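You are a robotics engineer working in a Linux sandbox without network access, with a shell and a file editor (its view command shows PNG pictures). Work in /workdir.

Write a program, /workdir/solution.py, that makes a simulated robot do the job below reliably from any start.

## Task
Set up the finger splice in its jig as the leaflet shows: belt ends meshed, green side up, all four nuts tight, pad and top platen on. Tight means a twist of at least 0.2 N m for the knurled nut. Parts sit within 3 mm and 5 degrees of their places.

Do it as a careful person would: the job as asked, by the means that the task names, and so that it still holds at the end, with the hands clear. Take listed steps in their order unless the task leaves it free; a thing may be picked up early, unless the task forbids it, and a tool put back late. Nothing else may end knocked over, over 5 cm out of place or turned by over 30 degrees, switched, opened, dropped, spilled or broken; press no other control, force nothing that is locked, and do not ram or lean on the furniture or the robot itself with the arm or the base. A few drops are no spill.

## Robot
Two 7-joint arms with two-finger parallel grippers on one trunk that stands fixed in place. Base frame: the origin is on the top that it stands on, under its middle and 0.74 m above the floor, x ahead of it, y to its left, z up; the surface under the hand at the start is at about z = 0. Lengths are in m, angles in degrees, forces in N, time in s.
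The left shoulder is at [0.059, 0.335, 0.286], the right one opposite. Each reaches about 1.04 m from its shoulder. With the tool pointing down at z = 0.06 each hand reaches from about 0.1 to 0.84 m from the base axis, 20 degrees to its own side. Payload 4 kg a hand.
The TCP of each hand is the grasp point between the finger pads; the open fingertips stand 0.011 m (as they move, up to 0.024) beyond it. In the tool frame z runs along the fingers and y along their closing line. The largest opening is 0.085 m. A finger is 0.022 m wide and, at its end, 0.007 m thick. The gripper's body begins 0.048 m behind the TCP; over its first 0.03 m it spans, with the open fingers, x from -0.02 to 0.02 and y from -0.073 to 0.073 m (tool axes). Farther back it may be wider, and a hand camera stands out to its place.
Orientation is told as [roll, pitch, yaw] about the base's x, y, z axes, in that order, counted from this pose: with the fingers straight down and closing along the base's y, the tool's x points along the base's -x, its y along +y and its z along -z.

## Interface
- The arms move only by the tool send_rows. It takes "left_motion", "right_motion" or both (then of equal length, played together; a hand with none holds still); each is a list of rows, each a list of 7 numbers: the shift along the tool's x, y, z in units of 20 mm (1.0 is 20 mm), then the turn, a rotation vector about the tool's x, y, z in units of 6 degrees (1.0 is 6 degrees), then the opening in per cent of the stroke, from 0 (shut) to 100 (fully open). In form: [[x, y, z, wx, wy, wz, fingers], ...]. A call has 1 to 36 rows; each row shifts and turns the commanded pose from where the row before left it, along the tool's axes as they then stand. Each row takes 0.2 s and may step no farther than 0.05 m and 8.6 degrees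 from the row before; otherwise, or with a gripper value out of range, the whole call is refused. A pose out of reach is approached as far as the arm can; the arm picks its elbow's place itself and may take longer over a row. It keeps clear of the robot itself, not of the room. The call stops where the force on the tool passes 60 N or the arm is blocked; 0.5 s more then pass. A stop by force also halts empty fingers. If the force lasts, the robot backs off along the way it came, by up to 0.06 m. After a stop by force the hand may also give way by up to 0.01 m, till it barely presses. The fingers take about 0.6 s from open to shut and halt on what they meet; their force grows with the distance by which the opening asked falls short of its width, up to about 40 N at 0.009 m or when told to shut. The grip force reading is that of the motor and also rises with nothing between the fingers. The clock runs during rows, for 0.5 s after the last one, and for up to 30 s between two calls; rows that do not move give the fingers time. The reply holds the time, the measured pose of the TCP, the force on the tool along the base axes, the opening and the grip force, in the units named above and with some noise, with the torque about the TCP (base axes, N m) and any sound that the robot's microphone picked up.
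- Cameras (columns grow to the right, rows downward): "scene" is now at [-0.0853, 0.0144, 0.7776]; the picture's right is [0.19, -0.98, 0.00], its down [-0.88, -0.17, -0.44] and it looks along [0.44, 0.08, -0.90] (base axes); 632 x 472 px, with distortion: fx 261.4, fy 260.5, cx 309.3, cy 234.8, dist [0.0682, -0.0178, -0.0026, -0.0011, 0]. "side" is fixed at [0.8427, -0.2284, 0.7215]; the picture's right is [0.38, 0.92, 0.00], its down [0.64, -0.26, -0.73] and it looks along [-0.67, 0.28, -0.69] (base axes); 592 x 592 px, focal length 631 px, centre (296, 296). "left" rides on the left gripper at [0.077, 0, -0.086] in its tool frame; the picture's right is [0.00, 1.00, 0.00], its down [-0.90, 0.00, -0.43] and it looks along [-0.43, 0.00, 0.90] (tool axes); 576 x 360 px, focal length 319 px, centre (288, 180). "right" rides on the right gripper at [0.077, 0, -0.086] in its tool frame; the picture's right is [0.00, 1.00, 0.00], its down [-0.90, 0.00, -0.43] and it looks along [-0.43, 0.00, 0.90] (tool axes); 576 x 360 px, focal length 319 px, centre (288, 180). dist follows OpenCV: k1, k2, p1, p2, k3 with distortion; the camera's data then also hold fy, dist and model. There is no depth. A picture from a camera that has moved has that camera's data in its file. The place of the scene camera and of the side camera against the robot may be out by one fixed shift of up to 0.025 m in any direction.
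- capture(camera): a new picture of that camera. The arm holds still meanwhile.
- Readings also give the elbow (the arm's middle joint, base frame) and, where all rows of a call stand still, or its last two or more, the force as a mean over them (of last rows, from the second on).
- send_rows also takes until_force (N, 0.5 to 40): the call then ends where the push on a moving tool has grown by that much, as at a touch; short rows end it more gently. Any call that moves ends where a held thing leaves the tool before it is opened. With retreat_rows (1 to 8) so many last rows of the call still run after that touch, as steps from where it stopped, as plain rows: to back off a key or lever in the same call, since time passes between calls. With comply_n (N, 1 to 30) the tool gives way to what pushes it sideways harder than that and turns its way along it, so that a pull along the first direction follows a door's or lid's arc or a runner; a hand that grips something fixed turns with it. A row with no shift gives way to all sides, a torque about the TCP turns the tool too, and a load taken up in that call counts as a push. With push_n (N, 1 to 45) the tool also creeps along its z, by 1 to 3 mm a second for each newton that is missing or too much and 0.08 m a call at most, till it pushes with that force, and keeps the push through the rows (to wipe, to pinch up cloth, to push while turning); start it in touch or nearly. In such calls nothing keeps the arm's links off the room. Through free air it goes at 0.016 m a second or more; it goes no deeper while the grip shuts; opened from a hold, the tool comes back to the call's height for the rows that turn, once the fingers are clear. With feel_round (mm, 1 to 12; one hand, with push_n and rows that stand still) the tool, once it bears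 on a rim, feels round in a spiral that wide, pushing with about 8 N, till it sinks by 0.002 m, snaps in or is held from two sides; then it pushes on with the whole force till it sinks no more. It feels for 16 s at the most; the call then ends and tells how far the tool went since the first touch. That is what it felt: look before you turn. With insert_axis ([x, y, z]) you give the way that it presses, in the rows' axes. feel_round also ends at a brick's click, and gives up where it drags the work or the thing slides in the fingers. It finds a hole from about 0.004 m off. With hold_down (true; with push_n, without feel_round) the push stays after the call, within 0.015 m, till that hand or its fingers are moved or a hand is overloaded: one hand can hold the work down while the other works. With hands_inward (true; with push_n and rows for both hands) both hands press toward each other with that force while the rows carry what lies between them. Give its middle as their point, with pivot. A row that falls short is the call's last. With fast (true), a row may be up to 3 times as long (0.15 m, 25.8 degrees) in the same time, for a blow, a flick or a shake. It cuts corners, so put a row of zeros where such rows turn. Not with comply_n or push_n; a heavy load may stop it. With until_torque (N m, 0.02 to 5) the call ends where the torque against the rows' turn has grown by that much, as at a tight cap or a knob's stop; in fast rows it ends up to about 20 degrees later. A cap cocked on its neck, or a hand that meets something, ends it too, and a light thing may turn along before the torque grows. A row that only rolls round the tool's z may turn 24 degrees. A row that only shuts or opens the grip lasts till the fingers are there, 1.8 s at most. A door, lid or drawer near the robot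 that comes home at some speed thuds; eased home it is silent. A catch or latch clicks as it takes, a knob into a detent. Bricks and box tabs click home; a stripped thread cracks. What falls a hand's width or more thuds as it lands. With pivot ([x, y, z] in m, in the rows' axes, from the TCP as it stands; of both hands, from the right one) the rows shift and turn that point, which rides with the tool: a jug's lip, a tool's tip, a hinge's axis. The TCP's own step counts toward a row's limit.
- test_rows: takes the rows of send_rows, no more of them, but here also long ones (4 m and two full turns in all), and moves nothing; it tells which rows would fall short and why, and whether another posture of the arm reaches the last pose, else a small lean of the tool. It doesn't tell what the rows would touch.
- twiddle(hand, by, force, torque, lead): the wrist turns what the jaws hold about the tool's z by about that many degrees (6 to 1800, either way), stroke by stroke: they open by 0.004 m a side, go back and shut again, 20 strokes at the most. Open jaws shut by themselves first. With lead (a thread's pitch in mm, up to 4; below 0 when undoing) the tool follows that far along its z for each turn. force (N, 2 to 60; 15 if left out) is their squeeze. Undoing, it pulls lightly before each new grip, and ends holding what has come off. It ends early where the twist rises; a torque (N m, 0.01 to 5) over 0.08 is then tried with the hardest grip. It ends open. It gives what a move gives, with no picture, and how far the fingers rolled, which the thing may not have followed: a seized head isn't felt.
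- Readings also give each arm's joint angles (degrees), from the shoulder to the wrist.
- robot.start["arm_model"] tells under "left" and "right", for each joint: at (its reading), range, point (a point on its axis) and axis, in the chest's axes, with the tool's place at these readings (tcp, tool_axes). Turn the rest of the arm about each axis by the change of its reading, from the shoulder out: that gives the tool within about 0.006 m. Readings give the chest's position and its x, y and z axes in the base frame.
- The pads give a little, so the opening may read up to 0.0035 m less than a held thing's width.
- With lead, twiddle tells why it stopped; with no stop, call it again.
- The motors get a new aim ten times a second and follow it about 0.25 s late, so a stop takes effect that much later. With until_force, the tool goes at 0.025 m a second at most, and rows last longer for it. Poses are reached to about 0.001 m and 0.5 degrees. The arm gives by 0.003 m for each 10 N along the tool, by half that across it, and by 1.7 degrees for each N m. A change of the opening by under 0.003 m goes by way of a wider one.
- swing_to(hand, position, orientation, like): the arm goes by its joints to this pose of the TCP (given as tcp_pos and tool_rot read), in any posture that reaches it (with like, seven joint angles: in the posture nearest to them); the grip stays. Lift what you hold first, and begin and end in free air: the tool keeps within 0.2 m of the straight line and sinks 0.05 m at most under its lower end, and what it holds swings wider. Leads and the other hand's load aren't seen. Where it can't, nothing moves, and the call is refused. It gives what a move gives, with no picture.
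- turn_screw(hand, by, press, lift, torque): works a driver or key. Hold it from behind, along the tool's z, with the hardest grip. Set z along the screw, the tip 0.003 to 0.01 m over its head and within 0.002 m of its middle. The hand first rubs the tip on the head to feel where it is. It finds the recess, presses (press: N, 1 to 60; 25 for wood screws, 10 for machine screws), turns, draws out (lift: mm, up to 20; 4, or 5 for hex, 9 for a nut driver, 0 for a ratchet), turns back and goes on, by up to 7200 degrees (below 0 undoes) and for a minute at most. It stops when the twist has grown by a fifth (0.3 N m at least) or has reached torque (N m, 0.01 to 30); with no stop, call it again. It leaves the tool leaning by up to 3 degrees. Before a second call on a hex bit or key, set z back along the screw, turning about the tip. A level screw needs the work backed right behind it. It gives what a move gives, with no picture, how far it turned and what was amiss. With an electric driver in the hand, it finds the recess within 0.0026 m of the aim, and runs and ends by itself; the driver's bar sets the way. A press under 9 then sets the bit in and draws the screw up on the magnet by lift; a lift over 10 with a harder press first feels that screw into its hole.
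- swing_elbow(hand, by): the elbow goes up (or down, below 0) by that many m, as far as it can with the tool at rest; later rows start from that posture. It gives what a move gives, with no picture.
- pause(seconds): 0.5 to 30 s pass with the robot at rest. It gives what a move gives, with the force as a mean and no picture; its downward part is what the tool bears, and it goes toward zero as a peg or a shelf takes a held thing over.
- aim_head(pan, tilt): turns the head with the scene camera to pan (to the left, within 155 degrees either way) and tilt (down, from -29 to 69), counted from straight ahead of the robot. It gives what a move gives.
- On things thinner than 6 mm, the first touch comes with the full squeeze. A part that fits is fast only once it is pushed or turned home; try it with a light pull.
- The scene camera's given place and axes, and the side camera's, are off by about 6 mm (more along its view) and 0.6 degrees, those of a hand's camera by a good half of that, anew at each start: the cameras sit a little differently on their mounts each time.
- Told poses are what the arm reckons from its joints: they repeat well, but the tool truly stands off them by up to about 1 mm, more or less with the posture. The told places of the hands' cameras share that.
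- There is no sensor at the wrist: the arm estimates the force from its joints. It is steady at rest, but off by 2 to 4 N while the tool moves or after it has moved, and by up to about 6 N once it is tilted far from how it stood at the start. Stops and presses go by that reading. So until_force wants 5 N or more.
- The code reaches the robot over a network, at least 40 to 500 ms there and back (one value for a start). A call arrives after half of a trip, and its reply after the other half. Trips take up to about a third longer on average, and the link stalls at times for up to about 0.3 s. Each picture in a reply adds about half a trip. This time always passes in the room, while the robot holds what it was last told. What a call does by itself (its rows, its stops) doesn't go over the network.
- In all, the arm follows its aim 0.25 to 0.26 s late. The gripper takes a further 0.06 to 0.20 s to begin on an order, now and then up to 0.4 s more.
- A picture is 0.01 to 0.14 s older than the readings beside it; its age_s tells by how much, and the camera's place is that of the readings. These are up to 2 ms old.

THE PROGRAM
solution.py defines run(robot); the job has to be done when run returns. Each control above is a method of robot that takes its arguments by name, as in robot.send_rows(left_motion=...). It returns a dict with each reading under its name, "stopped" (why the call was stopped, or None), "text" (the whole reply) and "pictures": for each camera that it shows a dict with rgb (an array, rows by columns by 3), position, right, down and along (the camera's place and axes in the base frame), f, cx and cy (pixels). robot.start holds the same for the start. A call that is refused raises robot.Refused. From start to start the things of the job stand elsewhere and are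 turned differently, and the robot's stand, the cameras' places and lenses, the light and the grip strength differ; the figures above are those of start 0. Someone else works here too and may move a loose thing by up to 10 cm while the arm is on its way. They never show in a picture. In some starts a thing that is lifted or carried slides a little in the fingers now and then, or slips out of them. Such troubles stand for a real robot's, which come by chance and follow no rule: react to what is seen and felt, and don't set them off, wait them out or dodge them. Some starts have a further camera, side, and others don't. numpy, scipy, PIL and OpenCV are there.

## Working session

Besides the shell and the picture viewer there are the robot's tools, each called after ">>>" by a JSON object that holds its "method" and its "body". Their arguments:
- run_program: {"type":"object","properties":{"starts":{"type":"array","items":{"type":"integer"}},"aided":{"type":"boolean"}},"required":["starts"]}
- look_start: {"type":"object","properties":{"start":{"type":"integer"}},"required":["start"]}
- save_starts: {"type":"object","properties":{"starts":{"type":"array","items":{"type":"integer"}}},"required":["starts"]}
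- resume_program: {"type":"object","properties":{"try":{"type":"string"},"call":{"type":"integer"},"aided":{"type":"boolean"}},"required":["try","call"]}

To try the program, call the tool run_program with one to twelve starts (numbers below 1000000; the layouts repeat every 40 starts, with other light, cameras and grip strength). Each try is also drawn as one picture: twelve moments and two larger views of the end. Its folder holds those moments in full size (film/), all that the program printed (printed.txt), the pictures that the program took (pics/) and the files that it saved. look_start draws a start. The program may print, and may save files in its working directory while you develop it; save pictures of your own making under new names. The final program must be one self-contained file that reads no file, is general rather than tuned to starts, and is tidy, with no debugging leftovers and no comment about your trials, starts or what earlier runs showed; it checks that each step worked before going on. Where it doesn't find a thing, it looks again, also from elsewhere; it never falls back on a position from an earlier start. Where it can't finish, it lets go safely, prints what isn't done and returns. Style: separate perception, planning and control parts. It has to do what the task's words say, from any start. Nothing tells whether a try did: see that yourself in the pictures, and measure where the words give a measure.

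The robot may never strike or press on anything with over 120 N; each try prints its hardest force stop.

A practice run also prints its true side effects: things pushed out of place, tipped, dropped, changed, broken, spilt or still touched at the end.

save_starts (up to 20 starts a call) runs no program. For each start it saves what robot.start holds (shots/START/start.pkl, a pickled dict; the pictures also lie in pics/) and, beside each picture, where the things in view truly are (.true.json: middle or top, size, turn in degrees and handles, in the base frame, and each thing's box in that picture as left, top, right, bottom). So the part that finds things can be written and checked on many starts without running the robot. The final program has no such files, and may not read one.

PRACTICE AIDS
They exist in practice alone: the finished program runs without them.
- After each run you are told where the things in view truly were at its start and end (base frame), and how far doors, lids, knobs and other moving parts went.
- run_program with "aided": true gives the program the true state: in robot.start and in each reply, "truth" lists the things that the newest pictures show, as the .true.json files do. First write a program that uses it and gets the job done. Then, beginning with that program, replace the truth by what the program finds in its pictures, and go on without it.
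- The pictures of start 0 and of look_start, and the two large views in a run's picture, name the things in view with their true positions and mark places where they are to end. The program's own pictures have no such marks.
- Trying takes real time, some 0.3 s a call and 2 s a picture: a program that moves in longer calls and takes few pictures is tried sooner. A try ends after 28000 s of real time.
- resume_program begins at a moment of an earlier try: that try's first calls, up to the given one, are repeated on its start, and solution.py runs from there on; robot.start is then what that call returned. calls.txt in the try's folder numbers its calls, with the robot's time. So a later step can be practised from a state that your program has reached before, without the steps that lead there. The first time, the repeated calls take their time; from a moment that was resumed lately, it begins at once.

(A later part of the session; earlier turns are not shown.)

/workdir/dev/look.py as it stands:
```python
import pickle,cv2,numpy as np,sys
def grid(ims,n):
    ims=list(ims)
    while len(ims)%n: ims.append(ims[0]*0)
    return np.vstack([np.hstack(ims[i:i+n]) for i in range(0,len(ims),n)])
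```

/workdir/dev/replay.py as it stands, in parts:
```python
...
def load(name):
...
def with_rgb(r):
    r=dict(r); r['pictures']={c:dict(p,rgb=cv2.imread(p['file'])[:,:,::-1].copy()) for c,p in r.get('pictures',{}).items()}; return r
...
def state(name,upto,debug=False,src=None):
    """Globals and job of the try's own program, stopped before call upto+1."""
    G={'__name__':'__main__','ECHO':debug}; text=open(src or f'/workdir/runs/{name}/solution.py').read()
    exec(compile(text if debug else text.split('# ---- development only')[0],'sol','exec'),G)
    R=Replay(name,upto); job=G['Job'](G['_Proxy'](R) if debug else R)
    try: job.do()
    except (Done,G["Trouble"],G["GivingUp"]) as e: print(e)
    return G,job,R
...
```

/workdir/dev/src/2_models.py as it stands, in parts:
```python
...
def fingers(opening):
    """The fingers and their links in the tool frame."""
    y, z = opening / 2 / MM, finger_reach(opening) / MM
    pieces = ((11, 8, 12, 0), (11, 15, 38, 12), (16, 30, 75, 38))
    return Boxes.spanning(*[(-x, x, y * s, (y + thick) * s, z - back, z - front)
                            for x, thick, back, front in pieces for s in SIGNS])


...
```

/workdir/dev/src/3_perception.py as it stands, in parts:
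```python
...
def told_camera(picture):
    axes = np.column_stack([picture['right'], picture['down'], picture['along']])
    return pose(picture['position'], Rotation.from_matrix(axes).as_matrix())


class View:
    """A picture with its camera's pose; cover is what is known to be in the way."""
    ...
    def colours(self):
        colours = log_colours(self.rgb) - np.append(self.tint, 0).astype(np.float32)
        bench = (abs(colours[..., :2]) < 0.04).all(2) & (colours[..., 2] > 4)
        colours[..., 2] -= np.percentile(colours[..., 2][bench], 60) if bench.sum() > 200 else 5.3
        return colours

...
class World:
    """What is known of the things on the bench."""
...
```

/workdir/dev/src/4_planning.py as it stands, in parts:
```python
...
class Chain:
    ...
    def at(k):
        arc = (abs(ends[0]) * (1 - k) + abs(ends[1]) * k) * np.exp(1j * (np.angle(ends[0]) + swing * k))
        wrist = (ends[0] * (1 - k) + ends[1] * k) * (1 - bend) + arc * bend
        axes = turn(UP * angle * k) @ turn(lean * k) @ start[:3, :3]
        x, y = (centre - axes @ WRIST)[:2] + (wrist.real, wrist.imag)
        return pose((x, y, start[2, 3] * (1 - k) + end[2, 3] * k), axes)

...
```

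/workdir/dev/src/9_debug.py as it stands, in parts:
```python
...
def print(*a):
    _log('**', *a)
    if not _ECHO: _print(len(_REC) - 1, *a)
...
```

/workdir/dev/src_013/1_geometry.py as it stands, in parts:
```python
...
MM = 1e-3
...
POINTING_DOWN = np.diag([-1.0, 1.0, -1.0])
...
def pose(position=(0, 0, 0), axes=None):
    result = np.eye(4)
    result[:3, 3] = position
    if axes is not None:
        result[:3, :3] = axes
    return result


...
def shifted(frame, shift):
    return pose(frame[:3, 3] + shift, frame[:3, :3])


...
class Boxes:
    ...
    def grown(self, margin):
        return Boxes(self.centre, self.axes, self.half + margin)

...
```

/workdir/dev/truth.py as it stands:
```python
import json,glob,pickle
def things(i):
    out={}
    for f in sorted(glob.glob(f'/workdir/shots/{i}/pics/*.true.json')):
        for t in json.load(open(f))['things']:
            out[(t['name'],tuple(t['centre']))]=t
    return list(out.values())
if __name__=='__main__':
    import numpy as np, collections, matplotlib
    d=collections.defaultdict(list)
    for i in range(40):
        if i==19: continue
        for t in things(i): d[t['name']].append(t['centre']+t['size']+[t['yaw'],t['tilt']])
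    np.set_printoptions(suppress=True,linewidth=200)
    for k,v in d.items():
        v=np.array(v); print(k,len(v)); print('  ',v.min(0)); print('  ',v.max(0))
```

```bash
cd /workdir; ls runs | tail -12; ls runs/014_start1 runs/014_start1/film; cat dev/show.py dev/lib.py dev/replay.py dev/t_n.py dev/edit.py; sed -n '/^1[45][0-9] /,$p' runs/014_start1/log.txt | cut -c1-260
```

```text
013_start5
013_start7
013_start8
013_start9
014_start1
014_start10
014_start12
014_start13
014_start2
014_start21
014_start25
014_start7
runs/014_start1:
calls.txt
film
film.png
log.txt
pics
printed.txt
rec.pkl
solution.py

runs/014_start1/film:
00_0s.png
01_57s.png
02_106s.png
03_182s.png
04_243s.png
05_285s.png
06_337s.png
07_353s.png
08_393s.png
09_451s.png
10_502s.png
11_546s.png
"""show.py scale cols RUN:call ... -> /tmp/a.png"""
from lib import *
import replay
k=float(sys.argv[1]); cols=int(sys.argv[2]); ims=[]; cache={}
for a in sys.argv[3:]:
    name,n=a.split(':'); rec=cache.setdefault(name,None) or replay.load(name); cache[name]=rec
    c,kw,r=rec[int(n)]; im=cv2.imread(r['pictures'][kw['camera']]['file']); f=k*576/im.shape[1] if im.shape[0]==360 else k*360/im.shape[0]
    im=cv2.resize(im,None,fx=f,fy=f,interpolation=cv2.INTER_CUBIC); t=np.zeros((int(360*k+.5),int(576*k+.5),3),np.uint8); t[:im.shape[0],:im.shape[1]]=im[:t.shape[0],:t.shape[1]]
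    cv2.putText(t,a,(5,15),0,.5,(255,0,0),1); ims.append(t)
while len(ims)%cols: ims.append(ims[0]*0)
cv2.imwrite('/tmp/a.png',np.vstack([np.hstack(ims[i:i+cols]) for i in range(0,len(ims),cols)]))
import sys,glob,pickle,json,time
sys.path.insert(0,'/workdir/dev')
for _f in sorted(glob.glob('/workdir/dev/src/[1-6]*.py')): exec(compile(open(_f).read(),_f,'exec'))
from truth import things
from look import grid
np.set_printoptions(precision=2,suppress=True,linewidth=200)
NAMES={'lower platen':LOWER_PLATEN,'fingered belt end':BELT,'clamp bar':BAR,'knurled nut':NUT,'silicone pad':PAD,'top platen':TOP_PLATEN}
def true_part(t):
    k=NAMES[t['name']]; return Part(k,level_pose(*t['centre'][:2],t['foot_top_z'][0],(t['yaw']+(0 if k is BELT else 90))*DEG))
def true_leaflet(t): return level_pose(*t['centre'][:2],0,(t['yaw']+90)*DEG)@pose((-.0965,0,0))
IDS=[i for i in range(40) if i!=19]
def draw(im,view,edges,T,k=1.5,col=(0,0,255),cover=None):
    for rows in edges(apply(inverse(T),view.eye)).values():
        X=apply(T,rows[:,:3]); X=X[view.shows(X,cover)]
        for q in view.project(X): cv2.circle(im,tuple(int(v*16) for v in (q+.5)*k-.5),12,col,-1,cv2.LINE_AA,4)
def big(view,k=1.5): return cv2.resize(view.rgb[:,:,::-1],None,fx=k,fy=k,interpolation=cv2.INTER_CUBIC)
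def pic(run,name):
    p=json.load(open(f'/workdir/runs/{run}/pics/{name}.json')); p['rgb']=cv2.imread(f'/workdir/runs/{run}/pics/{name}.png')[:,:,::-1].copy(); return p
"""python3 replay.py TRY : runs the current sources on the recorded replies of a try."""
import sys,glob,pickle,re,cv2,numpy as np
class Done(BaseException): pass
def load(name):
    d=f'/workdir/runs/{name}'; rec=pickle.load(open(d+'/rec.pkl','rb'))
    files=sorted(glob.glob(d+'/pics/*.png'),key=lambda f:int(re.search(r'/(\d+)_\w+\.png',f).group(1)))
    first=[f for f in files if '/000_' in f]; rest=[f for f in files if '/000_' not in f]
    for n,(c,k,r) in enumerate(rec):
        if isinstance(r,dict):
            for cam,p in r.get('pictures',{}).items():
                p['file']=d+f'/pics/000_{cam}.png' if n==0 else rest.pop(0); assert cam in p['file']
    return rec
def with_rgb(r):
    r=dict(r); r['pictures']={c:dict(p,rgb=cv2.imread(p['file'])[:,:,::-1].copy()) for c,p in r.get('pictures',{}).items()}; return r
class Replay:
    replay=True
    class Refused(Exception): pass
    def __init__(s,name,upto=10**9): s.rec=load(name); s.start=with_rgb(s.rec[0][2]); s.n=0; s.upto=upto
    def __getattr__(s,name):
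        def call(**k):
            s.n+=1
            if s.n>=len(s.rec) or s.n>s.upto or s.rec[s.n][0]!=name: raise Done(f'replay ends at {s.n}: {name}')
            r=s.rec[s.n][2]
            if isinstance(r,str): raise s.Refused(r)
            return with_rgb(r)
        return call
def state(name,upto,debug=False,src=None):
    """Globals and job of the try's own program, stopped before call upto+1."""
    G={'__name__':'__main__','ECHO':debug}; text=open(src or f'/workdir/runs/{name}/solution.py').read()
    exec(compile(text if debug else text.split('# ---- development only')[0],'sol','exec'),G)
    R=Replay(name,upto); job=G['Job'](G['_Proxy'](R) if debug else R)
    try: job.do()
    except (Done,G["Trouble"],G["GivingUp"]) as e: print(e)
    return G,job,R
if __name__=='__main__':
    state(sys.argv[1],int(sys.argv[2]) if sys.argv[2:] else 10**9,True,'/workdir/solution.py')
import replay,numpy as np,pickle
for n in (352,358,388,401):
    G,job,R=replay.state('013_start9',n-1) if n==352 else (G,job,R)
    break
rec=R.rec
out=[]
for n in (352,358,383,388,395,401,416,421):
    c,k,r=rec[n]; side=k['camera']; arm=[a for a in job.arms if a.side==side][0]
    m=max(i for i in range(n) if isinstance(rec[i][2],dict) and f'{side}_tcp_pos' in rec[i][2]); arm.read(rec[m][2])
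    out.append(dict(n=n,picture=replay.with_rgb(r)['pictures'][side],camera=arm.tool@arm.mount,tint=arm.tint,tool=arm.tool,width=arm.width,at=(.0866,.021) if n<410 else (.1396,-.06)))
pickle.dump(out,open('nutviews.pkl','wb'))
def sub(f,a,b):
    f='/workdir/dev/src/'+[n for n in __import__('os').listdir('/workdir/dev/src') if n.startswith(str(f))][0]
    s=open(f).read(); assert s.count(a)==1,(f,s.count(a),a); open(f,'w').write(s.replace(a,b))
def between(f,a,b,new):
    """replaces from a (included) up to b (left out)"""
    f='/workdir/dev/src/'+[n for n in __import__('os').listdir('/workdir/dev/src') if n.startswith(str(f))][0]
    s=open(f).read(); assert s.count(a)==1,(f,s.count(a),a); i=s.index(a); j=s.index(b,i) if b else len(s); open(f,'w').write(s[:i]+new+s[j:])
140   205   note = 0.17 [('nut', 177, 133, 0), ('belt ', 267, 220, 13)]
142   208   plan_for = left seat [267.2 220.2  14.   -0.    0.  -90.3]  lean 0 play 0.007 at [25.  0. 22.] legs 1 [ 58.  18.  31. 140. -20.  26. -99.]
144   212   feel = False [ 0.3  0.2 -1.2]
145   212   exact = (array([ 0.6,  0.2,  0.1, -0. ,  0. ,  0.1]), 0)
147   215   shut = True 0.0403
148   216   feel = False [-0.2  0.2 -0.3]
150   217   fit_held = [-0.8  0.3  0.3 -0.1  0.  -1.1] 0.96 90
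150   217   INJECT 31 48
152   227  ** Trying again: DROP belt end.
152   227  recover
154   229   feel = False [-0.3 -0.5  0.6]
155   229   fit_jig = [ 1.5  0.3  0.4 -0.   0.1 -0.1] 0.6 59
155   229   best_fit = [ 0.  0.  0.  0.  0. -0.] 0.0 0
155   229   sits = False
156   229   note = 0.25 [('clamp', 460, -8, 0, 12), ('top p', 442, -259, 0, 12), ('nut', 279, -268, 0), ('nut', 430, -29, 0), ('nut', 177, 133, 0), ('belt ', 340, 7, 19), ('nut', 224, -107, 0), ('nut', 461, 85, 0, 6)]
159   233   note = 0.25 [('clamp', 460, -8, 0, 12), ('top p', 442, -259, 0, 12), ('nut', 279, -268, 0), ('nut', 430, -29, 0), ('nut', 177, 133, 0), ('belt ', 340, 7, 19), ('nut', 224, -107, 0), ('nut', 461, 85, 0, 6), ('belt ', 340, 4, 40)]
159   233  work_on ===== belt end real 368
161   233   plan_for = left FETCH [340.3   4.5  40.   39.5   1.3 169.2]  lean 39 play 0.007 at [27. -5.  9.] legs 1 [ 63.  33.   6.  98.  -4.  50. -55.]
163   238   note = 0.17 [('clamp', 460, -8, 0, 12), ('nut', 430, -29, 0), ('nut', 177, 133, 0), ('belt ', 340, 7, 19), ('nut', 224, -107, 0), ('nut', 461, 85, 0, 6)]
165   238   plan_for = left FETCH [340.5   7.3  20.   -0.    0.  166.5]  lean 0 play 0.007 at [-40.   0.  22.] legs 1 [ 53.  27.   3. 109.  -2.  44. -38.]
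167   240   note = 0.17 [('nut', 177, 133, 0), ('nut', 224, -107, 0), ('belt ', 305, 12, 10), ('clamp', 459, -5, -1), ('nut', 463, 88, 0)]
167   240   exact = (array([ 15. ,   1.5, -20. ,  -0. ,   0. ,   1.4]), 0)
168   240   plan_for = none
169   240   plan_for = none
172   247   note = 0.3 [('clamp', 354, -463, 0, 12), ('pad', 389, -380, 12, 12), ('top p', 442, -259, 0, 12), ('nut', 279, -268, 0), ('nut', 177, 133, 0), ('nut', 224, -107, 0), ('belt ', 305, 12, 10), ('clamp', 459, -5, -1), ('nut', 463, 88, 0), ('belt ', 325
173   247   plan_for = none
176   251   note = 0.25 [('top p', 442, -259, 0, 12), ('nut', 279, -268, 0), ('nut', 177, 133, 0), ('belt ', 305, 12, 10), ('clamp', 459, -5, -1), ('nut', 463, 88, 0), ('belt ', 325, 9, 0), ('belt ', 340, 4, 40), ('nut', 225, -107, 0)]
178   251   plan_for = left FETCH [340.8   4.5  40.5  40.1   0.8 169. ]  lean 40 play 0.007 at [27. -5.  9.] legs 1 [ 62.  32.   5.  98.  -3.  50. -56.]
180   255   note = 0.17 [('nut', 177, 133, 0), ('belt ', 305, 12, 10), ('clamp', 459, -5, -1), ('nut', 463, 88, 0), ('belt ', 325, 9, 0), ('nut', 225, -107, 0), ('belt ', 336, 5, 38)]
182   255   plan_for = left FETCH [336.8   5.8  38.8  37.6   0.5 169.2]  lean 38 play 0.007 at [27. -5. 10.] legs 1 [ 53.  28.   2. 109.  -1.  44. -40.]
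184   262   feel = False [-0.4 -0.1 -0.4]
185   262   exact = (array([ 13.5,  19.7, -23.8,  36.5,   9. ,   5.5]), 0)
185   262  ** Trying again: the belt end is not between the fingers.
185   262  recover
187   266   feel = False [ 0.   0.4 -0.2]
188   266   fit_jig = [ 1.3  0.4 -0.   0.1  0.1 -0.2] 0.59 84
188   266   best_fit = [0. 0. 0. 0. 0. 0.] 0.0 0
188   266   sits = False
189   266   note = 0.25 [('top p', 442, -259, 0, 12), ('nut', 279, -268, 0), ('nut', 177, 133, 0), ('belt ', 305, 12, 10), ('clamp', 459, -5, -1), ('nut', 463, 88, 0), ('belt ', 325, 9, 0), ('nut', 224, -107, 0)]
192   268   note = 0.25 [('top p', 442, -259, 0, 12), ('nut', 279, -268, 0), ('nut', 177, 133, 0), ('belt ', 305, 12, 10), ('clamp', 459, -5, -1), ('nut', 463, 88, 0), ('belt ', 325, 9, 0), ('belt ', 339, 5, 38), ('nut', 225, -107, 0)]
192   268  work_on ===== belt end real 435
194   268   plan_for = left FETCH [339.6   5.6  38.7  37.8   1.5 169.1]  lean 38 play 0.007 at [ 2. -5. 10.] legs 1 [ 62.  33.   4.  97.  -3.  50. -56.]
196   272   note = 0.17 [('nut', 177, 133, 0), ('belt ', 305, 12, 10), ('clamp', 459, -5, -1), ('nut', 463, 88, 0), ('belt ', 325, 9, 0), ('nut', 225, -107, 0), ('belt ', 341, 5, 42)]
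198   272   plan_for = left FETCH [341.1   5.2  42.2  39.1   1.4 169.2]  lean 0 play 0.007 at [25.  0. 22.] legs 1 [ 50.  30.   2. 106.  -1.  44. -38.]
200   277   note = 0.17 [('nut', 177, 133, 0), ('belt ', 305, 12, 10), ('clamp', 459, -5, -1), ('nut', 463, 88, 0), ('belt ', 325, 9, 0), ('nut', 225, -107, 0)]
200   277   exact = (array([ 3. ,  3.6, -2.3,  1.4,  0.4, -0.1]), 0)
202   277   plan_for = left FETCH [337.2   4.5  38.7  37.7   1.2 169. ]  lean 38 play 0.007 at [ 2. -5. 10.] legs 1 [ 68.  51.   8.  73.  11.  91. -50.]
204   283   note = 0.17 [('nut', 177, 133, 0), ('belt ', 305, 12, 10), ('clamp', 459, -5, -1), ('nut', 463, 88, 0), ('belt ', 325, 9, 0), ('nut', 225, -107, 0), ('belt ', 340, 5, 41)]
206   283   plan_for = left FETCH [340.8   5.1  41.7  38.9   1.7 169.2]  lean 39 play 0.007 at [ 2. -5. 10.] legs 1 [ 50.  30.   1. 106.  -0.  44. -38.]
208   290   feel = False [0.5 0.4 0. ]
209   290   exact = (array([ 28.3,  31.2, -35.1,  37.5,  10.7,   6.7]), 0)
209   290  ** Trying again: the belt end is not between the fingers.
209   290  recover
211   295   feel = False [ 0.  -0.4  0.8]
212   295   fit_jig = [ 1.4  0.5 -0.1  0.1 -0.  -0.2] 0.71 84
212   295   best_fit = [ 0.  0.  0.  0.  0. -0.] 0.0 0
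212   295   sits = False
213   295   note = 0.25 [('top p', 442, -259, 0, 12), ('nut', 279, -268, 0), ('nut', 177, 133, 0), ('belt ', 305, 12, 10), ('clamp', 459, -5, -1), ('nut', 463, 88, 0), ('belt ', 325, 9, 0), ('nut', 225, -107, 0), ('belt ', 340, 5, 42)]
216   298   note = 0.25 [('top p', 442, -259, 0, 12), ('nut', 279, -268, 0), ('nut', 177, 133, 0), ('belt ', 305, 12, 10), ('clamp', 459, -5, -1), ('nut', 463, 88, 0), ('belt ', 325, 9, 0), ('belt ', 340, 4, 40), ('nut', 225, -107, 0)]
216   298  work_on ===== belt end real 495
218   298   plan_for = left FETCH [340.2   4.4  40.3  39.6   0.9 169.1]  lean 10 play 0.007 at [27.  0. 24.] legs 1 [ 62.  32.   4.  98.  -3.  50. -56.]
220   303   note = 0.17 [('nut', 177, 133, 0), ('belt ', 305, 12, 10), ('clamp', 459, -5, -1), ('nut', 463, 88, 0), ('belt ', 325, 9, 0), ('nut', 225, -107, 0)]
220   303   exact = (array([ 49.6,   8.1, -55.5,  38.2,  10.6,   1.1]), 0)
220   303   plan_for = none
221   303   plan_for = none
224   311   note = 0.3 [('clamp', 354, -463, 0, 12), ('pad', 389, -380, 12, 12), ('top p', 442, -259, 0, 12), ('nut', 279, -268, 0), ('nut', 177, 133, 0), ('belt ', 305, 12, 10), ('clamp', 459, -5, -1), ('nut', 463, 88, 0), ('belt ', 325, 9, 0), ('nut', 225, -
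225   311   plan_for = none
228   315   note = 0.25 [('top p', 442, -259, 0, 12), ('nut', 279, -268, 0), ('nut', 177, 133, 0), ('belt ', 305, 12, 10), ('clamp', 459, -5, -1), ('nut', 463, 88, 0), ('belt ', 325, 9, 0), ('belt ', 290, 43, 0), ('belt ', 339, 5, 38), ('nut', 225, -107, 0)]
230   315   plan_for = left FETCH [339.3   5.4  38.2  37.2   1.2 169. ]  lean 37 play 0.007 at [17. -5. 10.] legs 1 [ 63.  33.   6.  97.  -4.  51. -55.]
232   321   note = 0.17 [('nut', 177, 133, 0), ('belt ', 305, 12, 10), ('clamp', 459, -5, -1), ('nut', 463, 88, 0), ('belt ', 325, 9, 0), ('belt ', 290, 43, 0), ('belt ', 340, 5, 43), ('nut', 225, -107, 0)]
234   321   plan_for = left FETCH [340.1   5.3  43.1  39.8   0.1 169.2]  lean 0 play 0.007 at [25.  0. 22.] legs 1 [ 52.  28.   3. 108.  -2.  43. -38.]
236   329   note = 0.17 [('nut', 177, 133, 0), ('belt ', 305, 12, 10), ('clamp', 459, -5, -1), ('nut', 463, 88, 0), ('belt ', 325, 9, 0), ('belt ', 290, 43, 0), ('nut', 225, -107, 0)]
236   329   exact = (array([-41.5,  10.8, -39.9,  38.6,   9.6,   1. ]), 0)
236   329   plan_for = none
238   332   plan_for = none
241   336   note = 0.25 [('pad', 389, -380, 12, 12), ('nut', 279, -268, 0), ('nut', 177, 133, 0), ('belt ', 305, 12, 10), ('clamp', 459, -5, -1), ('nut', 463, 88, 0), ('belt ', 325, 9, 0), ('belt ', 290, 43, 0), ('nut', 225, -107, 0), ('belt ', 378, 14, 0), ('
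242   336   plan_for = none
245   345   note = 0.7 [('nut', 279, -268, 0), ('nut', 177, 133, 0), ('belt ', 305, 12, 10), ('clamp', 459, -5, -1), ('nut', 463, 88, 0), ('belt ', 325, 9, 0), ('belt ', 290, 43, 0), ('nut', 225, -107, 0), ('belt ', 378, 14, 0), ('nut', 427, -27, 0), ('top p',
246   345   plan_for = none
247   345   note = 0.42 [('nut', 279, -268, 0), ('nut', 177, 133, 0), ('belt ', 305, 12, 10), ('clamp', 459, -5, -1), ('nut', 463, 88, 0), ('belt ', 325, 9, 0), ('belt ', 290, 43, 0), ('nut', 225, -107, 0), ('belt ', 378, 14, 0), ('nut', 427, -27, 0), ('top p'
248   345   plan_for = none
249   345   note = 0.42 [('nut', 279, -268, 0), ('nut', 177, 133, 0), ('belt ', 305, 12, 10), ('clamp', 459, -5, -1), ('nut', 463, 88, 0), ('belt ', 325, 9, 0), ('belt ', 290, 43, 0), ('nut', 225, -107, 0), ('belt ', 378, 14, 0), ('nut', 427, -27, 0), ('top p'
250   345   plan_for = none
253   357   note = 0.42 [('nut', 279, -268, 0), ('nut', 177, 133, 0), ('belt ', 305, 12, 10), ('clamp', 459, -5, -1), ('nut', 463, 88, 0), ('belt ', 325, 9, 0), ('belt ', 290, 43, 0), ('nut', 225, -107, 0), ('belt ', 378, 14, 0), ('nut', 427, -27, 0), ('top p'
255   358   plan_for = none
261   366   note = 0.42 [('nut', 279, -268, 0), ('nut', 177, 133, 0), ('belt ', 305, 12, 10), ('clamp', 459, -5, -1), ('nut', 463, 88, 0), ('belt ', 325, 9, 0), ('belt ', 290, 43, 0), ('nut', 225, -107, 0), ('belt ', 378, 14, 0), ('nut', 427, -27, 0), ('top p'
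262   366   plan_for = none
267   377   note = 0.42 [('nut', 279, -268, 0), ('nut', 177, 133, 0), ('belt ', 305, 12, 10), ('clamp', 459, -5, -1), ('nut', 463, 88, 0), ('belt ', 325, 9, 0), ('belt ', 290, 43, 0), ('nut', 225, -107, 0), ('belt ', 378, 14, 0), ('nut', 427, -27, 0), ('top p'
268   377   plan_for = none
273   391   note = 0.42 [('nut', 279, -268, 0), ('nut', 177, 133, 0), ('belt ', 305, 12, 10), ('clamp', 459, -5, -1), ('nut', 463, 88, 0), ('belt ', 325, 9, 0), ('belt ', 290, 43, 0), ('nut', 225, -107, 0), ('belt ', 378, 14, 0), ('nut', 427, -27, 0), ('top p'
274   391   plan_for = none
279   403   note = 0.42 [('nut', 279, -268, 0), ('nut', 177, 133, 0), ('belt ', 305, 12, 10), ('clamp', 459, -5, -1), ('nut', 463, 88, 0), ('belt ', 325, 9, 0), ('belt ', 290, 43, 0), ('nut', 225, -107, 0), ('belt ', 378, 14, 0), ('nut', 427, -27, 0), ('top p'
281   405   plan_for = none
287   415   note = 0.42 [('nut', 279, -268, 0), ('nut', 177, 133, 0), ('belt ', 305, 12, 10), ('clamp', 459, -5, -1), ('nut', 463, 88, 0), ('belt ', 325, 9, 0), ('belt ', 290, 43, 0), ('nut', 225, -107, 0), ('belt ', 378, 14, 0), ('nut', 427, -27, 0), ('top p'
289   418   plan_for = none
294   426   note = 0.42 [('nut', 279, -268, 0), ('nut', 177, 133, 0), ('belt ', 305, 12, 10), ('clamp', 459, -5, -1), ('nut', 463, 88, 0), ('belt ', 325, 9, 0), ('belt ', 290, 43, 0), ('nut', 225, -107, 0), ('belt ', 378, 14, 0), ('nut', 427, -27, 0), ('top p'
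295   426   plan_for = none
300   436   note = 0.42 [('nut', 279, -268, 0), ('nut', 177, 133, 0), ('belt ', 305, 12, 10), ('clamp', 459, -5, -1), ('nut', 463, 88, 0), ('belt ', 325, 9, 0), ('belt ', 290, 43, 0), ('nut', 225, -107, 0), ('belt ', 378, 14, 0), ('nut', 427, -27, 0), ('top p'
301   436   plan_for = none
306   449   note = 0.42 [('nut', 279, -268, 0), ('nut', 177, 133, 0), ('belt ', 305, 12, 10), ('clamp', 459, -5, -1), ('nut', 463, 88, 0), ('belt ', 325, 9, 0), ('belt ', 290, 43, 0), ('nut', 225, -107, 0), ('belt ', 378, 14, 0), ('nut', 427, -27, 0), ('top p'
308   451   plan_for = none
314   465   note = 0.42 [('nut', 279, -268, 0), ('nut', 177, 133, 0), ('belt ', 305, 12, 10), ('clamp', 459, -5, -1), ('nut', 463, 88, 0), ('belt ', 325, 9, 0), ('belt ', 290, 43, 0), ('nut', 225, -107, 0), ('belt ', 378, 14, 0), ('nut', 427, -27, 0), ('top p'
316   468   plan_for = none
321   477   note = 0.42 [('nut', 279, -268, 0), ('nut', 177, 133, 0), ('belt ', 305, 12, 10), ('clamp', 459, -5, -1), ('nut', 463, 88, 0), ('belt ', 325, 9, 0), ('belt ', 290, 43, 0), ('nut', 225, -107, 0), ('belt ', 378, 14, 0), ('nut', 427, -27, 0), ('top p'
323   480   plan_for = none
329   487   note = 0.42 [('nut', 279, -268, 0), ('nut', 177, 133, 0), ('belt ', 305, 12, 10), ('clamp', 459, -5, -1), ('nut', 463, 88, 0), ('belt ', 325, 9, 0), ('belt ', 290, 43, 0), ('nut', 225, -107, 0), ('belt ', 378, 14, 0), ('nut', 427, -27, 0), ('top p'
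331   490   plan_for = none
336   501   note = 0.42 [('nut', 279, -268, 0), ('nut', 177, 133, 0), ('belt ', 305, 12, 10), ('clamp', 459, -5, -1), ('nut', 463, 88, 0), ('belt ', 325, 9, 0), ('belt ', 290, 43, 0), ('nut', 225, -107, 0), ('belt ', 378, 14, 0), ('nut', 427, -27, 0), ('top p'
337   501   plan_for = none
342   516   note = 0.42 [('nut', 279, -268, 0), ('nut', 177, 133, 0), ('belt ', 305, 12, 10), ('clamp', 459, -5, -1), ('nut', 463, 88, 0), ('belt ', 325, 9, 0), ('belt ', 290, 43, 0), ('nut', 225, -107, 0), ('belt ', 378, 14, 0), ('nut', 427, -27, 0), ('top p'
343   516   plan_for = none
348   528   note = 0.42 [('nut', 279, -268, 0), ('nut', 177, 133, 0), ('belt ', 305, 12, 10), ('clamp', 459, -5, -1), ('nut', 463, 88, 0), ('belt ', 325, 9, 0), ('belt ', 290, 43, 0), ('nut', 225, -107, 0), ('belt ', 378, 14, 0), ('nut', 427, -27, 0), ('top p'
349   528   plan_for = none
355   538   note = 0.42 [('nut', 279, -268, 0), ('nut', 177, 133, 0), ('belt ', 305, 12, 10), ('clamp', 459, -5, -1), ('nut', 463, 88, 0), ('belt ', 325, 9, 0), ('belt ', 290, 43, 0), ('nut', 225, -107, 0), ('belt ', 378, 14, 0), ('nut', 427, -27, 0), ('top p'
356   538   plan_for = none
359   546  ** Stopped, as no belt end was found in reach. Not done: belt end not in place, clamp bar not in place, clamp bar not in place, nut not in place, nut not in place, nut not in place, nut not in place, pad not in place, top platen not in place.
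359   546  END real 845 cpu 128
```

```bash
cd /workdir/dev; for s in 2 10 12 13 21 25; do echo == $s; grep -n '\*\*' ../runs/014_start$s/log.txt | cut -c1-120 | tail -14; done; python3 show.py 0.85 3 014_start1:156 014_start1:159 014_start1:163 014_start1:167 014_start1:176 014_start1:185
```

```text
== 2
23: 49   110  ** Trying again: DROP lower platen.
72:119   223  ** Trying again: DROP belt end.
95:148   269  ** Trying again: the belt end slipped out of the left hand.
110:165   304  ** Trying again: the fingers did not hold the belt end.
133:200   370  ** Trying again: the belt end met something over the jig.
154:235   434  ** Trying again: the belt end met something over the jig.
177:272   504  ** Trying again: the belt end met something over the jig.
198:308   568  ** Trying again: the belt end met something over the jig.
221:345   636  ** Trying again: the belt end met something over the jig.
244:382   705  ** Trying again: the belt end met something over the jig.
267:419   775  ** Trying again: the belt end met something over the jig.
297:470   859  ** Trying again: the right arm did not get where it was sent.
325:517   936  ** Trying again: the right arm did not get where it was sent.
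330:530   964  ** Stopped, as the belt end could not be put in its place. Not done: belt end not in place, belt end not 
== 10
30: 61   128  ** Trying again: DROP lower platen.
99:156   291  ** Trying again: DROP belt end.
149:227   409  ** Trying again: DROP clamp bar.
185:277   490  ** Trying again: DROP clamp bar.
243:356   614  ** Trying again: DROP nut.
340:562   980  ** Stopped, as no nut was found in reach. Not done: nut not in place, pad not in place, top platen not in
== 12
24: 52   105  ** Trying again: DROP lower platen.
94:150   258  ** Trying again: DROP belt end.
164:258   431  ** Trying again: DROP clamp bar.
213:323   524  ** Trying again: DROP nut.
253:375   607  ** Trying again: DROP nut.
290:434   711  ** Trying again: DROP nut.
300:447   728  ** Trying again: the nut is not between the fingers.
324:490   798  ** Trying again: the nut is not between the fingers.
335:505   819  ** Trying again: the fingers did not hold the nut.
345:519   843  ** Trying again: the nut is not between the fingers.
367:555   904  ** Trying again: the fingers did not hold the nut.
438:732  1189  ** Stopped, as no nut was found in reach. Not done: nut not in place, nut not in place, pad not in place,
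== 13
23: 51   100  ** Trying again: DROP lower platen.
73:119   198  ** Trying again: DROP belt end.
142:217   329  ** Trying again: DROP clamp bar.
191:283   415  ** Trying again: DROP clamp bar.
248:427   651  ** Stopped, as no clamp bar was found in reach. Not done: clamp bar not in place, nut not in place, nut n
== 21
23: 50    90  ** Trying again: DROP lower platen.
72:114   175  ** Trying again: DROP belt end.
117:177   259  ** Trying again: DROP belt end.
168:244   353  ** Trying again: DROP clamp bar.
200:287   412  ** Trying again: DROP clamp bar.
278:433   675  ** Stopped, as no clamp bar was found in reach. Not done: clamp bar not in place, nut not in place, nut n
== 25
23: 49    98  ** Trying again: DROP lower platen.
73:115   197  ** Trying again: DROP belt end.
123:184   306  ** Trying again: DROP belt end.
139:203   337  ** Trying again: the fingers did not hold the belt end.
170:254   463  ** Trying again: no belt end stayed where it was seen.
220:322   586  ** Trying again: DROP clamp bar.
269:390   693  ** Trying again: DROP clamp bar.
341:489   856  ** Trying again: DROP nut.
373:530   918  ** Trying again: the nut is not between the fingers.
439:624  1076  ** Trying again: DROP top platen.
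494:739  1296  ** Stopped, as no top platen was found in reach. Not done: top platen not in place.
```

View /tmp/a.png

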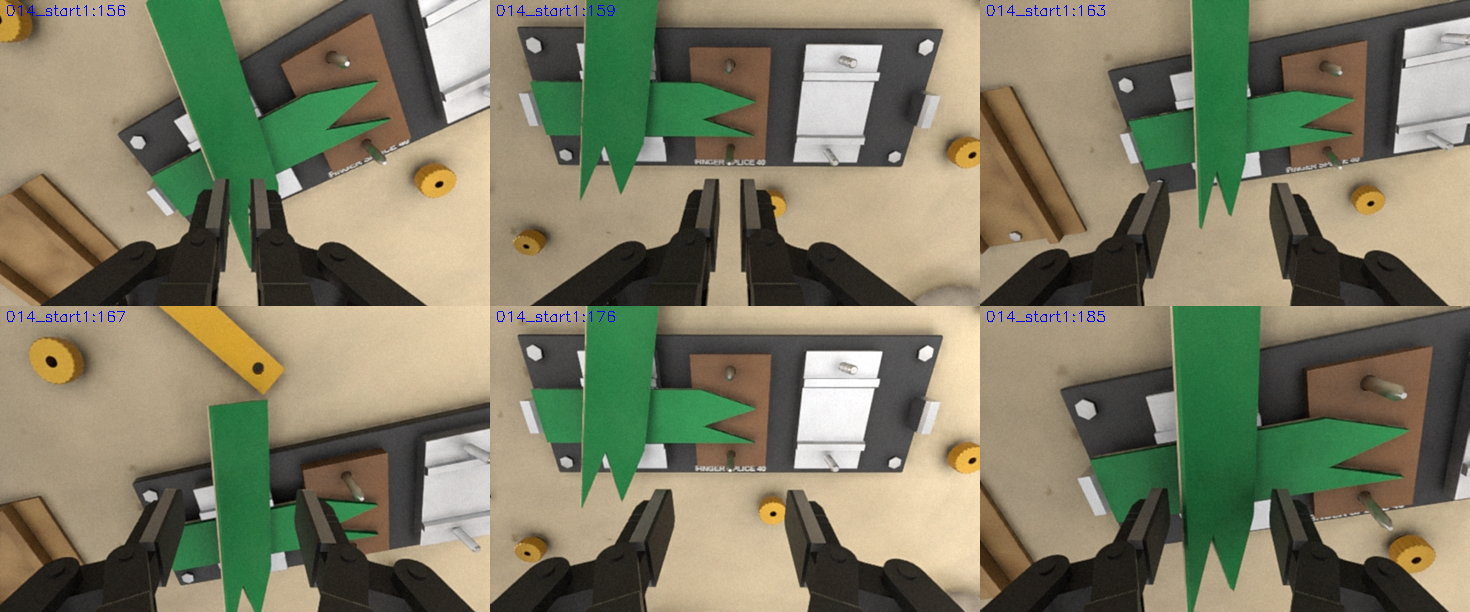

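```bash
cd /workdir/dev; grep -H 'slipped' ../runs/0{0,1}*/printed.txt | grep -v 014_ | cut -c1-130; for a in "2 119 170" "10 356 366" "13 283 294" "21 287 298" "25 624 636" "12 434 448"; do set -- $a; python3 - <<P
import replay
rec=replay.load('014_start$1'); print($1,[(n,rec[n][1]['camera']) for n in range($2,$3) if rec[n][0]=='capture'])
P
done
```

```text
../runs/011_start0/printed.txt:Trying again: the lower platen slipped out of the right hand.
../runs/011_start0/printed.txt:Trying again: the nut slipped out of the left hand.
../runs/011_start0/printed.txt:Stopped, as the nut slipped out of the left hand. Not done: nut not in place, pad not in place, top
../runs/012_start0/printed.txt:50 Trying again: the lower platen slipped out of the right hand.
../runs/012_start0/printed.txt:238 Trying again: the nut slipped out of the left hand.
../runs/012_start3/printed.txt:107 Trying again: the belt end slipped out of the right hand.
../runs/012_start7/printed.txt:49 Trying again: the lower platen slipped out of the left hand.
../runs/012_start7/printed.txt:63 Trying again: the lower platen slipped out of the left hand.
../runs/012_start9/printed.txt:152 Trying again: the clamp bar slipped out of the right hand.
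../runs/012_start9/printed.txt:352 Trying again: the nut slipped out of the right hand.
../runs/013_start7/printed.txt:73 Trying again: the belt end slipped out of the left hand.
../runs/013_start7/printed.txt:386 Trying again: the pad slipped out of the left hand.
../runs/013_start9/printed.txt:306 Trying again: the nut slipped out of the left hand.
2 [(122, 'left'), (123, 'left'), (126, 'left'), (127, 'scene'), (130, 'left'), (131, 'scene'), (134, 'left'), (135, 'scene'), (139, 'left'), (146, 'left'), (150, 'left'), (151, 'left'), (154, 'left'), (155, 'scene'), (158, 'left'), (159, 'scene'), (163, 'left'), (168, 'left'), (169, 'left')]
10 [(358, 'left'), (359, 'left'), (362, 'left'), (365, 'left')]
13 [(286, 'right'), (287, 'right'), (290, 'right'), (293, 'right')]
21 [(290, 'left'), (291, 'left'), (294, 'left')]
25 [(627, 'right'), (628, 'right'), (631, 'right'), (634, 'right')]
12 [(437, 'left'), (438, 'scene'), (441, 'left'), (443, 'scene'), (447, 'left')]
```

```bash
cd /workdir/dev; python3 show.py 0.85 3 014_start2:123 014_start2:126 014_start2:146 014_start2:154 014_start2:163 014_start2:169 014_start10:359 014_start13:290 014_start21:291 014_start25:628 014_start25:631 014_start12:447
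```

```text
(no output)
```

View /tmp/a.png

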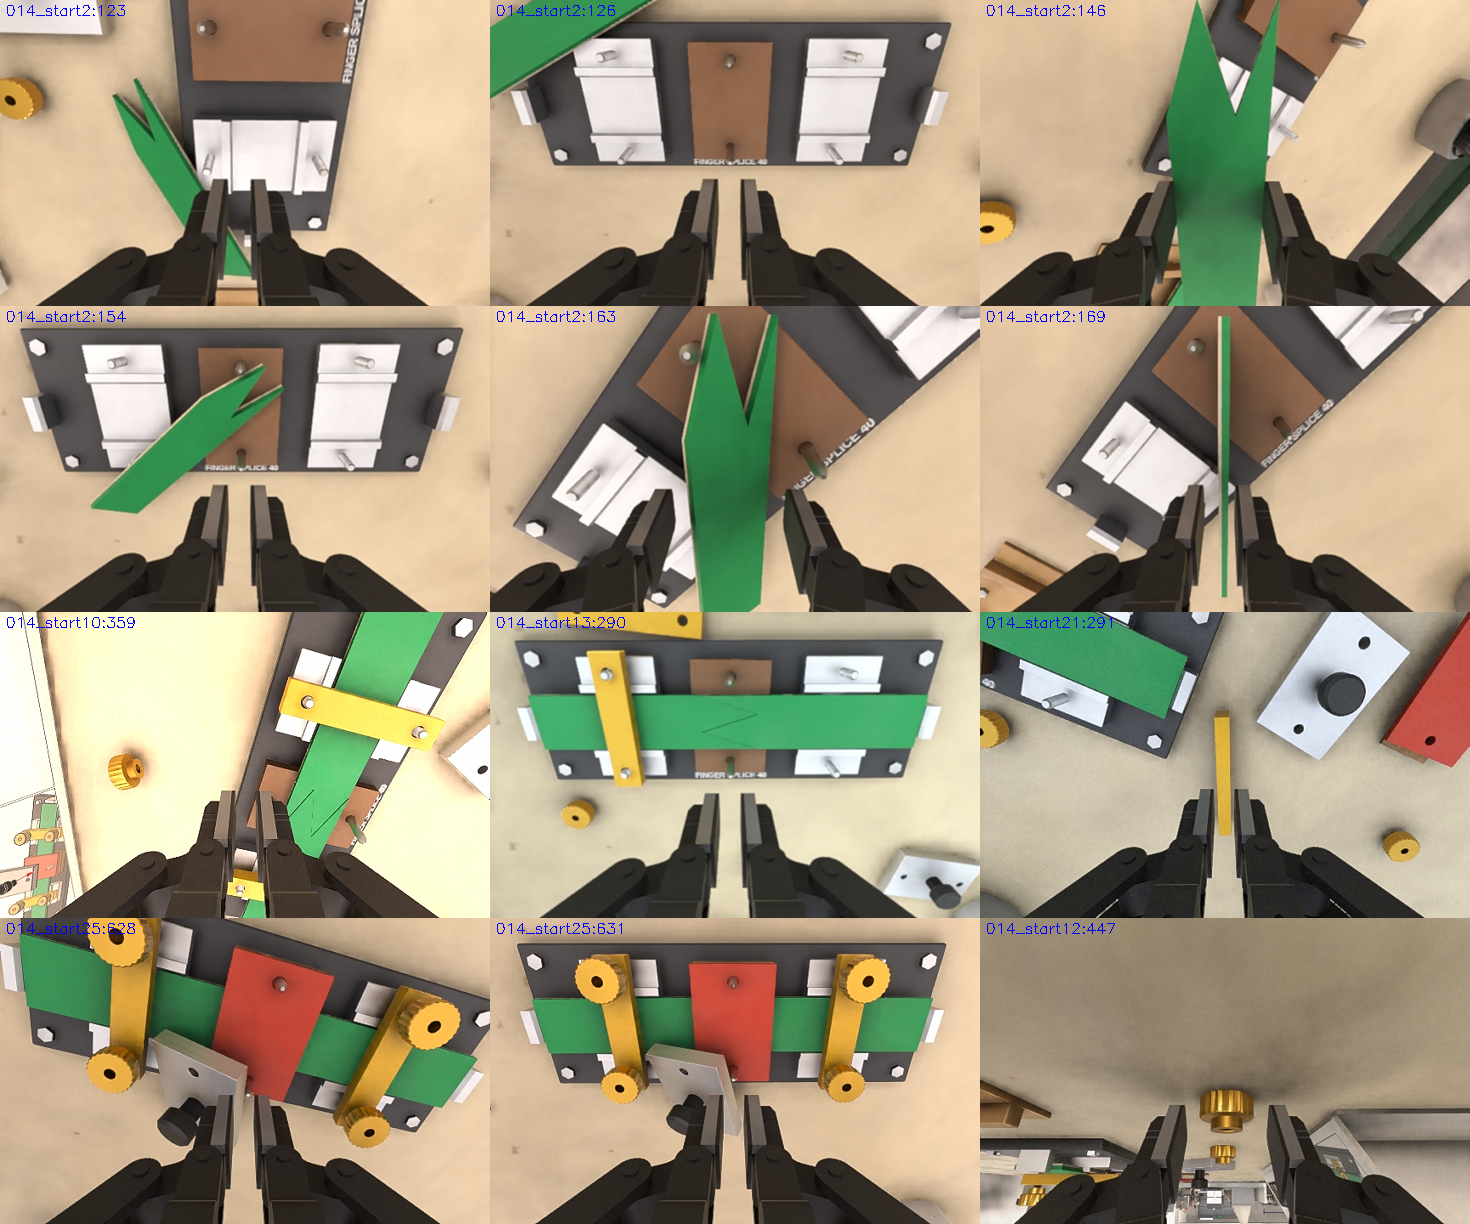

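```bash
cd /workdir/dev; awk '$1>=434 && $1<=562' ../runs/014_start12/log.txt | grep -v 'note =\|feel = F' | cut -c1-175; echo; awk '$1>=258 && $1<=315' ../runs/014_start12/log.txt | grep 'sits\|best_fit\|lower\|\*\*\|work_on' | cut -c1-150
```

```text
434   711  ** Trying again: DROP nut.
434   711  recover
437   714  work_on ===== nut real 961
439   714   plan_for = left FETCH [478.6 284.8   0.    0.   -0.    0. ] 180 lean 40 play 0.007 at [ 0. 13. 27.] legs 1 [ 29.  29.  22. 114. -16.  40. -15.]
444   723   plan_for = left FETCH [479.1 284.5   0.   -0.   -0.    0. ] 180 lean 40 play 0.007 at [ 0. 13. 27.] legs 1 [-14.  42.  12. 106. -50.  64. -30.]
447   728   exact = (array([ 0. ,  6.4,  0.1, 12.9,  0.7,  0.1]), 180)
447   728  ** Trying again: the nut is not between the fingers.
447   728  recover
450   734  work_on ===== nut real 987
453   737   plan_for = left FETCH [479.2 284.    0.   -0.   -0.   -0. ] 180 lean 30 play 0.007 at [-5.  9. 28.] legs 1 [-14.  42.  12. 106. -50.  65. -30.]
458   743   plan_for = left FETCH [479.6 284.5   0.   -0.   -0.   -0. ] 180 lean 30 play 0.007 at [-5.  9. 28.] legs 1 [ -5.  31.  15. 124. -67.  40. -44.]
461   749   exact = (array([-0.3,  0. ,  0. , -0. ,  0. ,  0. ]), 180)
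463   752   shut = True 0.0251
466   755   fit_held = [ 0.1  0.2  0.  -0.   0.3 -0.1] 0.73 16
470   766   fit_held = [-0.1 -0.1  0.   0.  -0.  -0.1] 1.0 22
472   772   feel = True [ 0.1 -0.1  7.4]
474   774  work_on ===== nut real 1044
477   778   plan_for = left FETCH [479.8 133.5  -0.2   1.2 -20.2  -0.2]  lean 0 play 0.007 at [ 0.  0. 29.] legs 1 [ 38.  58. -11.  91. -31.  81. 153.]
482   787   plan_for = left FETCH [475.8 130.1   0.    0.   -0.   -0. ] 180 lean 30 play 0.007 at [ -0. -11.  28.] legs 1 [ 47.  26.  18. 120.  11.  19.  33.]
486   790   plan_for = left FETCH [475.6 129.6   0.    0.   -0.   -0. ] 180 lean 30 play 0.007 at [ -0. -11.  28.] legs 1 [48. 48. 11. 82. 16. 71. 44.]
490   798   exact = None
490   798  ** Trying again: the nut is not between the fingers.
490   798  recover
493   804  work_on ===== nut real 1078
495   804   plan_for = left FETCH [475.4 130.    0.    0.   -0.   -0. ] 180 lean 30 play 0.007 at [-5. -9. 28.] legs 1 [48. 48. 12. 82. 15. 70. 44.]
500   810   plan_for = left FETCH [475.6 130.2   0.    0.   -0.   -0. ] 180 lean 30 play 0.007 at [-5. -9. 28.] legs 1 [51. 41.  9. 99. 30. 53. 55.]
503   816   exact = (array([-2.2, -3.9,  2. , -3.2,  2.8, -0.1]), 180)
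505   819   shut = False 0.0
505   819  ** Trying again: the fingers did not hold the nut.
505   819  recover
508   824  work_on ===== nut real 1103
511   826   plan_for = left FETCH [481.6 136.4   0.    0.   -0.   -0. ] 180 lean 40 play 0.007 at [-7. 11. 27.] legs 1 [46. 40.  5. 99. 28. 52. 58.]
516   837   plan_for = left FETCH [482.5 135.6   0.   -0.    0.   -0. ] 180 lean 40 play 0.007 at [-7. 11. 27.] legs 1 [  18.   34.   22.  131. -100.   46.  -29.]
519   843   exact = (array([-3.6,  5.7,  0.5, 10.8,  6.9,  0.7]), 180)
519   843  ** Trying again: the nut is not between the fingers.
519   843  recover
522   849  work_on ===== nut real 1130
525   852   plan_for = left FETCH [348.2 -94.9  18.    0.    0.    0. ]  lean 10 play 0.007 at [-2.  0. 31.] legs 1 [   7.   33.    7.  131. -102.   38.  -26.]
527   858   plan_for = none
528   858   plan_for = left seat [479.5 140.6   0.   -0.   -0.    0. ]  lean 0 play 0.007 at [ 0.  0. 29.] legs 1 [ 70.  37.  13.  96.   1.  42. -60.]
532   862   plan_for = left FETCH [481.3 136.    0.    0.    0.   -0. ] 180 lean 50 play 0.007 at [-9. 15. 25.] legs 1 [ 15.  36. -13. 101.  10.  45.  27.]
537   870   plan_for = left FETCH [481.4 136.8  -0.   -0.   -0.    0. ] 180 lean 40 play 0.007 at [ 0. 13. 27.] legs 1 [-10.  40.  -7. 135.  68. -44.  -4.]
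541   883   plan_for = left seat [481.9 140.9   0.   -0.    0.   -0. ]  lean 0 play 0.007 at [ 0.  0. 29.] legs 1 [ -7.  40.  -6. 111. -54.  46. -43.]
545   888   plan_for = left FETCH [481.4 136.    0.   -0.    0.   -0. ] 180 lean 30 play 0.007 at [-5. -9. 28.] legs 1 [ 11.  37. -20.  99.  16.  47.  21.]
550   895   plan_for = left FETCH [481.4 136.4   0.    0.   -0.   -0. ] 180 lean 30 play 0.007 at [-5. -9. 28.] legs 1 [39. 41. -9. 99. 42. 58. 45.]
553   900   exact = (array([-2.1, -3.9,  2.3, -4. ,  2.3, -0.1]), 180)
555   904   shut = False 0.0139
555   904  ** Trying again: the fingers did not hold the nut.
555   904  recover
558   909  work_on ===== nut real 1202
560   912   plan_for = left seat [ 343.8 -121.5   18.     0.     0.     0. ]  lean 0 play 0.007 at [ 0.  0. 29.] legs 1 [ 35.  40. -12. 100.  41.  56.  48.]
562   916   plan_for = none

258   431  ** Trying again: DROP clamp bar.
261   434   best_fit = [0. 0. 0. 0. 0. 0.] 0.0 0
261   434   sits = False
265   438  work_on ===== clamp bar real 619
287   474  work_on ===== clamp bar real 666
306   499   lower = True [-0.4  0.1  1.1]
309   502   best_fit = [ 0.  -0.1  0.7  0.1  0.1  0.5] 1.0 76
309   502   sits = True
309   502  work_on ===== nut real 705
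```

```bash
cd /workdir/dev; cp -r src src_014; cat > views.py <<'E'
"""Views of a recorded try, with the current sources."""
from lib import *
import replay, os
_C={}
def ctx(run):
    if run not in _C:
        rec=replay.load(run); f=f'/workdir/runs/{run}/ctx.pkl'
        if not os.path.exists(f):
            n=int([l for l in open(f'/workdir/runs/{run}/log.txt') if 'get_bearings' in l][0].split()[0])
            G,job,R=replay.state(run,n)
            pickle.dump(dict(mount={a.side:a.mount for a in job.arms},tint={a.side:a.tint for a in job.arms},jig=job.world.jig,leaflet=job.world.leaflet,shift=job.scene_shift),open(f,'wb'))
        _C[run]=dict(pickle.load(open(f,'rb')),rec=rec)
    return _C[run]
def reading(run,n,side):
    rec=ctx(run)['rec']; r=next(rec[i][2] for i in range(n,-1,-1) if isinstance(rec[i][2],dict) and f'{side}_tcp_pos' in rec[i][2])
    return pose(r[f'{side}_tcp_pos'],Rotation.from_euler('xyz',r[f'{side}_tool_rot'],degrees=True).as_matrix()@POINTING_DOWN),r[f'{side}_width']
def view_of(run,n):
    c=ctx(run); _,k,r=c['rec'][n]; side=k['camera']; p=replay.with_rgb(r)['pictures'][side]
    if side=='scene': return View(p,shifted(told_camera(p),c['shift']))
    tool,w=reading(run,n,side)
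    return View(p,tool@c['mount'][side],c['tint'][side],fingers(w).grown(2*MM).at(tool))
def world_of(run,filled):
    c=ctx(run); w=World(); w.jig,w.leaflet=c['jig'],c['leaflet']
    for s in w.seats[:filled]: s.filled=s.done=True
    w.mislaid=w.seats[filled].kind
    return w
def show6(T):
    r=Rotation.from_matrix(T[:3,:3]).as_euler('xyz',degrees=True); return np.r_[T[:3,3]*1000,r].round(1)
def sheet(ims,cols,out='/tmp/a.png'):
    while len(ims)%cols: ims.append(ims[0]*0)
    cv2.imwrite(out,np.vstack([np.hstack(ims[i:i+cols]) for i in range(0,len(ims),cols)]))
E
python3 - <<'E'
from views import *
for s in (1,2,7,10,12,13,21,25): ctx(f'014_start{s}')
for n in (628,631,634):
    v=view_of('014_start25',n)
    print(n,v.tint)
    for q in {628:[(215,165),(240,200),(260,150),(285,200)],631:[(205,165),(245,185),(275,200)],634:[]}[n]: print(q,v.colours[q[1],q[0]],v.rgb[q[1],q[0]])
rec=ctx('014_start12')['rec']
for n in (470,471,472,473,474):
    c,k,r=rec[n]; print(n,c,{a:b for a,b in k.items() if 'motion' not in a},r.get('left_tcp_pos'),r.get('left_tool_rot'),r.get('left_wrist_force'),r.get('stopped'))
E
python3 show.py 0.85 3 014_start25:634 014_start12:470 014_start12:503
```

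```text
replay ends at 35: test_rows
replay ends at 36: test_rows
replay ends at 39: swing_elbow
replay ends at 36: swing_elbow
replay ends at 39: test_rows
replay ends at 37: test_rows
replay ends at 36: swing_elbow
replay ends at 35: swing_elbow
628 [ 0.14 -0.19]
(215, 165) [-0.06  0.12 -0.18] [166 154 144]
(240, 200) [-0.06  0.14 -0.36] [139 129 123]
(260, 150) [ 0.86 -0.03 -1.55] [105  37  30]
(285, 200) [ 0.05  0.03 -0.32] [164 135 116]
631 [ 0.14 -0.19]
(205, 165) [-0.07  0.1  -0.19] [173 162 149]
(245, 185) [-0.07  0.15 -0.25] [161 150 145]
(275, 200) [ 0.03  0.05 -0.32] [163 137 118]
634 [ 0.14 -0.19]
470 capture {'camera': 'left'} None None None None
471 send_rows {'until_force': 10} [0.1634, -0.03, 0.0287] [-1.0, 59.6, -0.7] [2.4, 2.8, 0.5] None
472 send_rows {'until_force': 7} [0.1631, -0.0299, 0.0276] [-1.0, 59.4, -0.6] [3.4, 2.0, -0.1] stopped in row 4 (left hand): the force on the tool changed by as much as was asked; the commanded pose now lies on the row's line, as far along as the tool got
473 send_rows {} [0.1633, -0.0292, 0.0286] [-0.2, 59.7, -0.3] [2.7, 4.4, 2.4] None
474 send_rows {} [0.1641, -0.0295, 0.0976] [-0.2, 60.5, -0.3] [3.9, 2.7, -2.3] None
```

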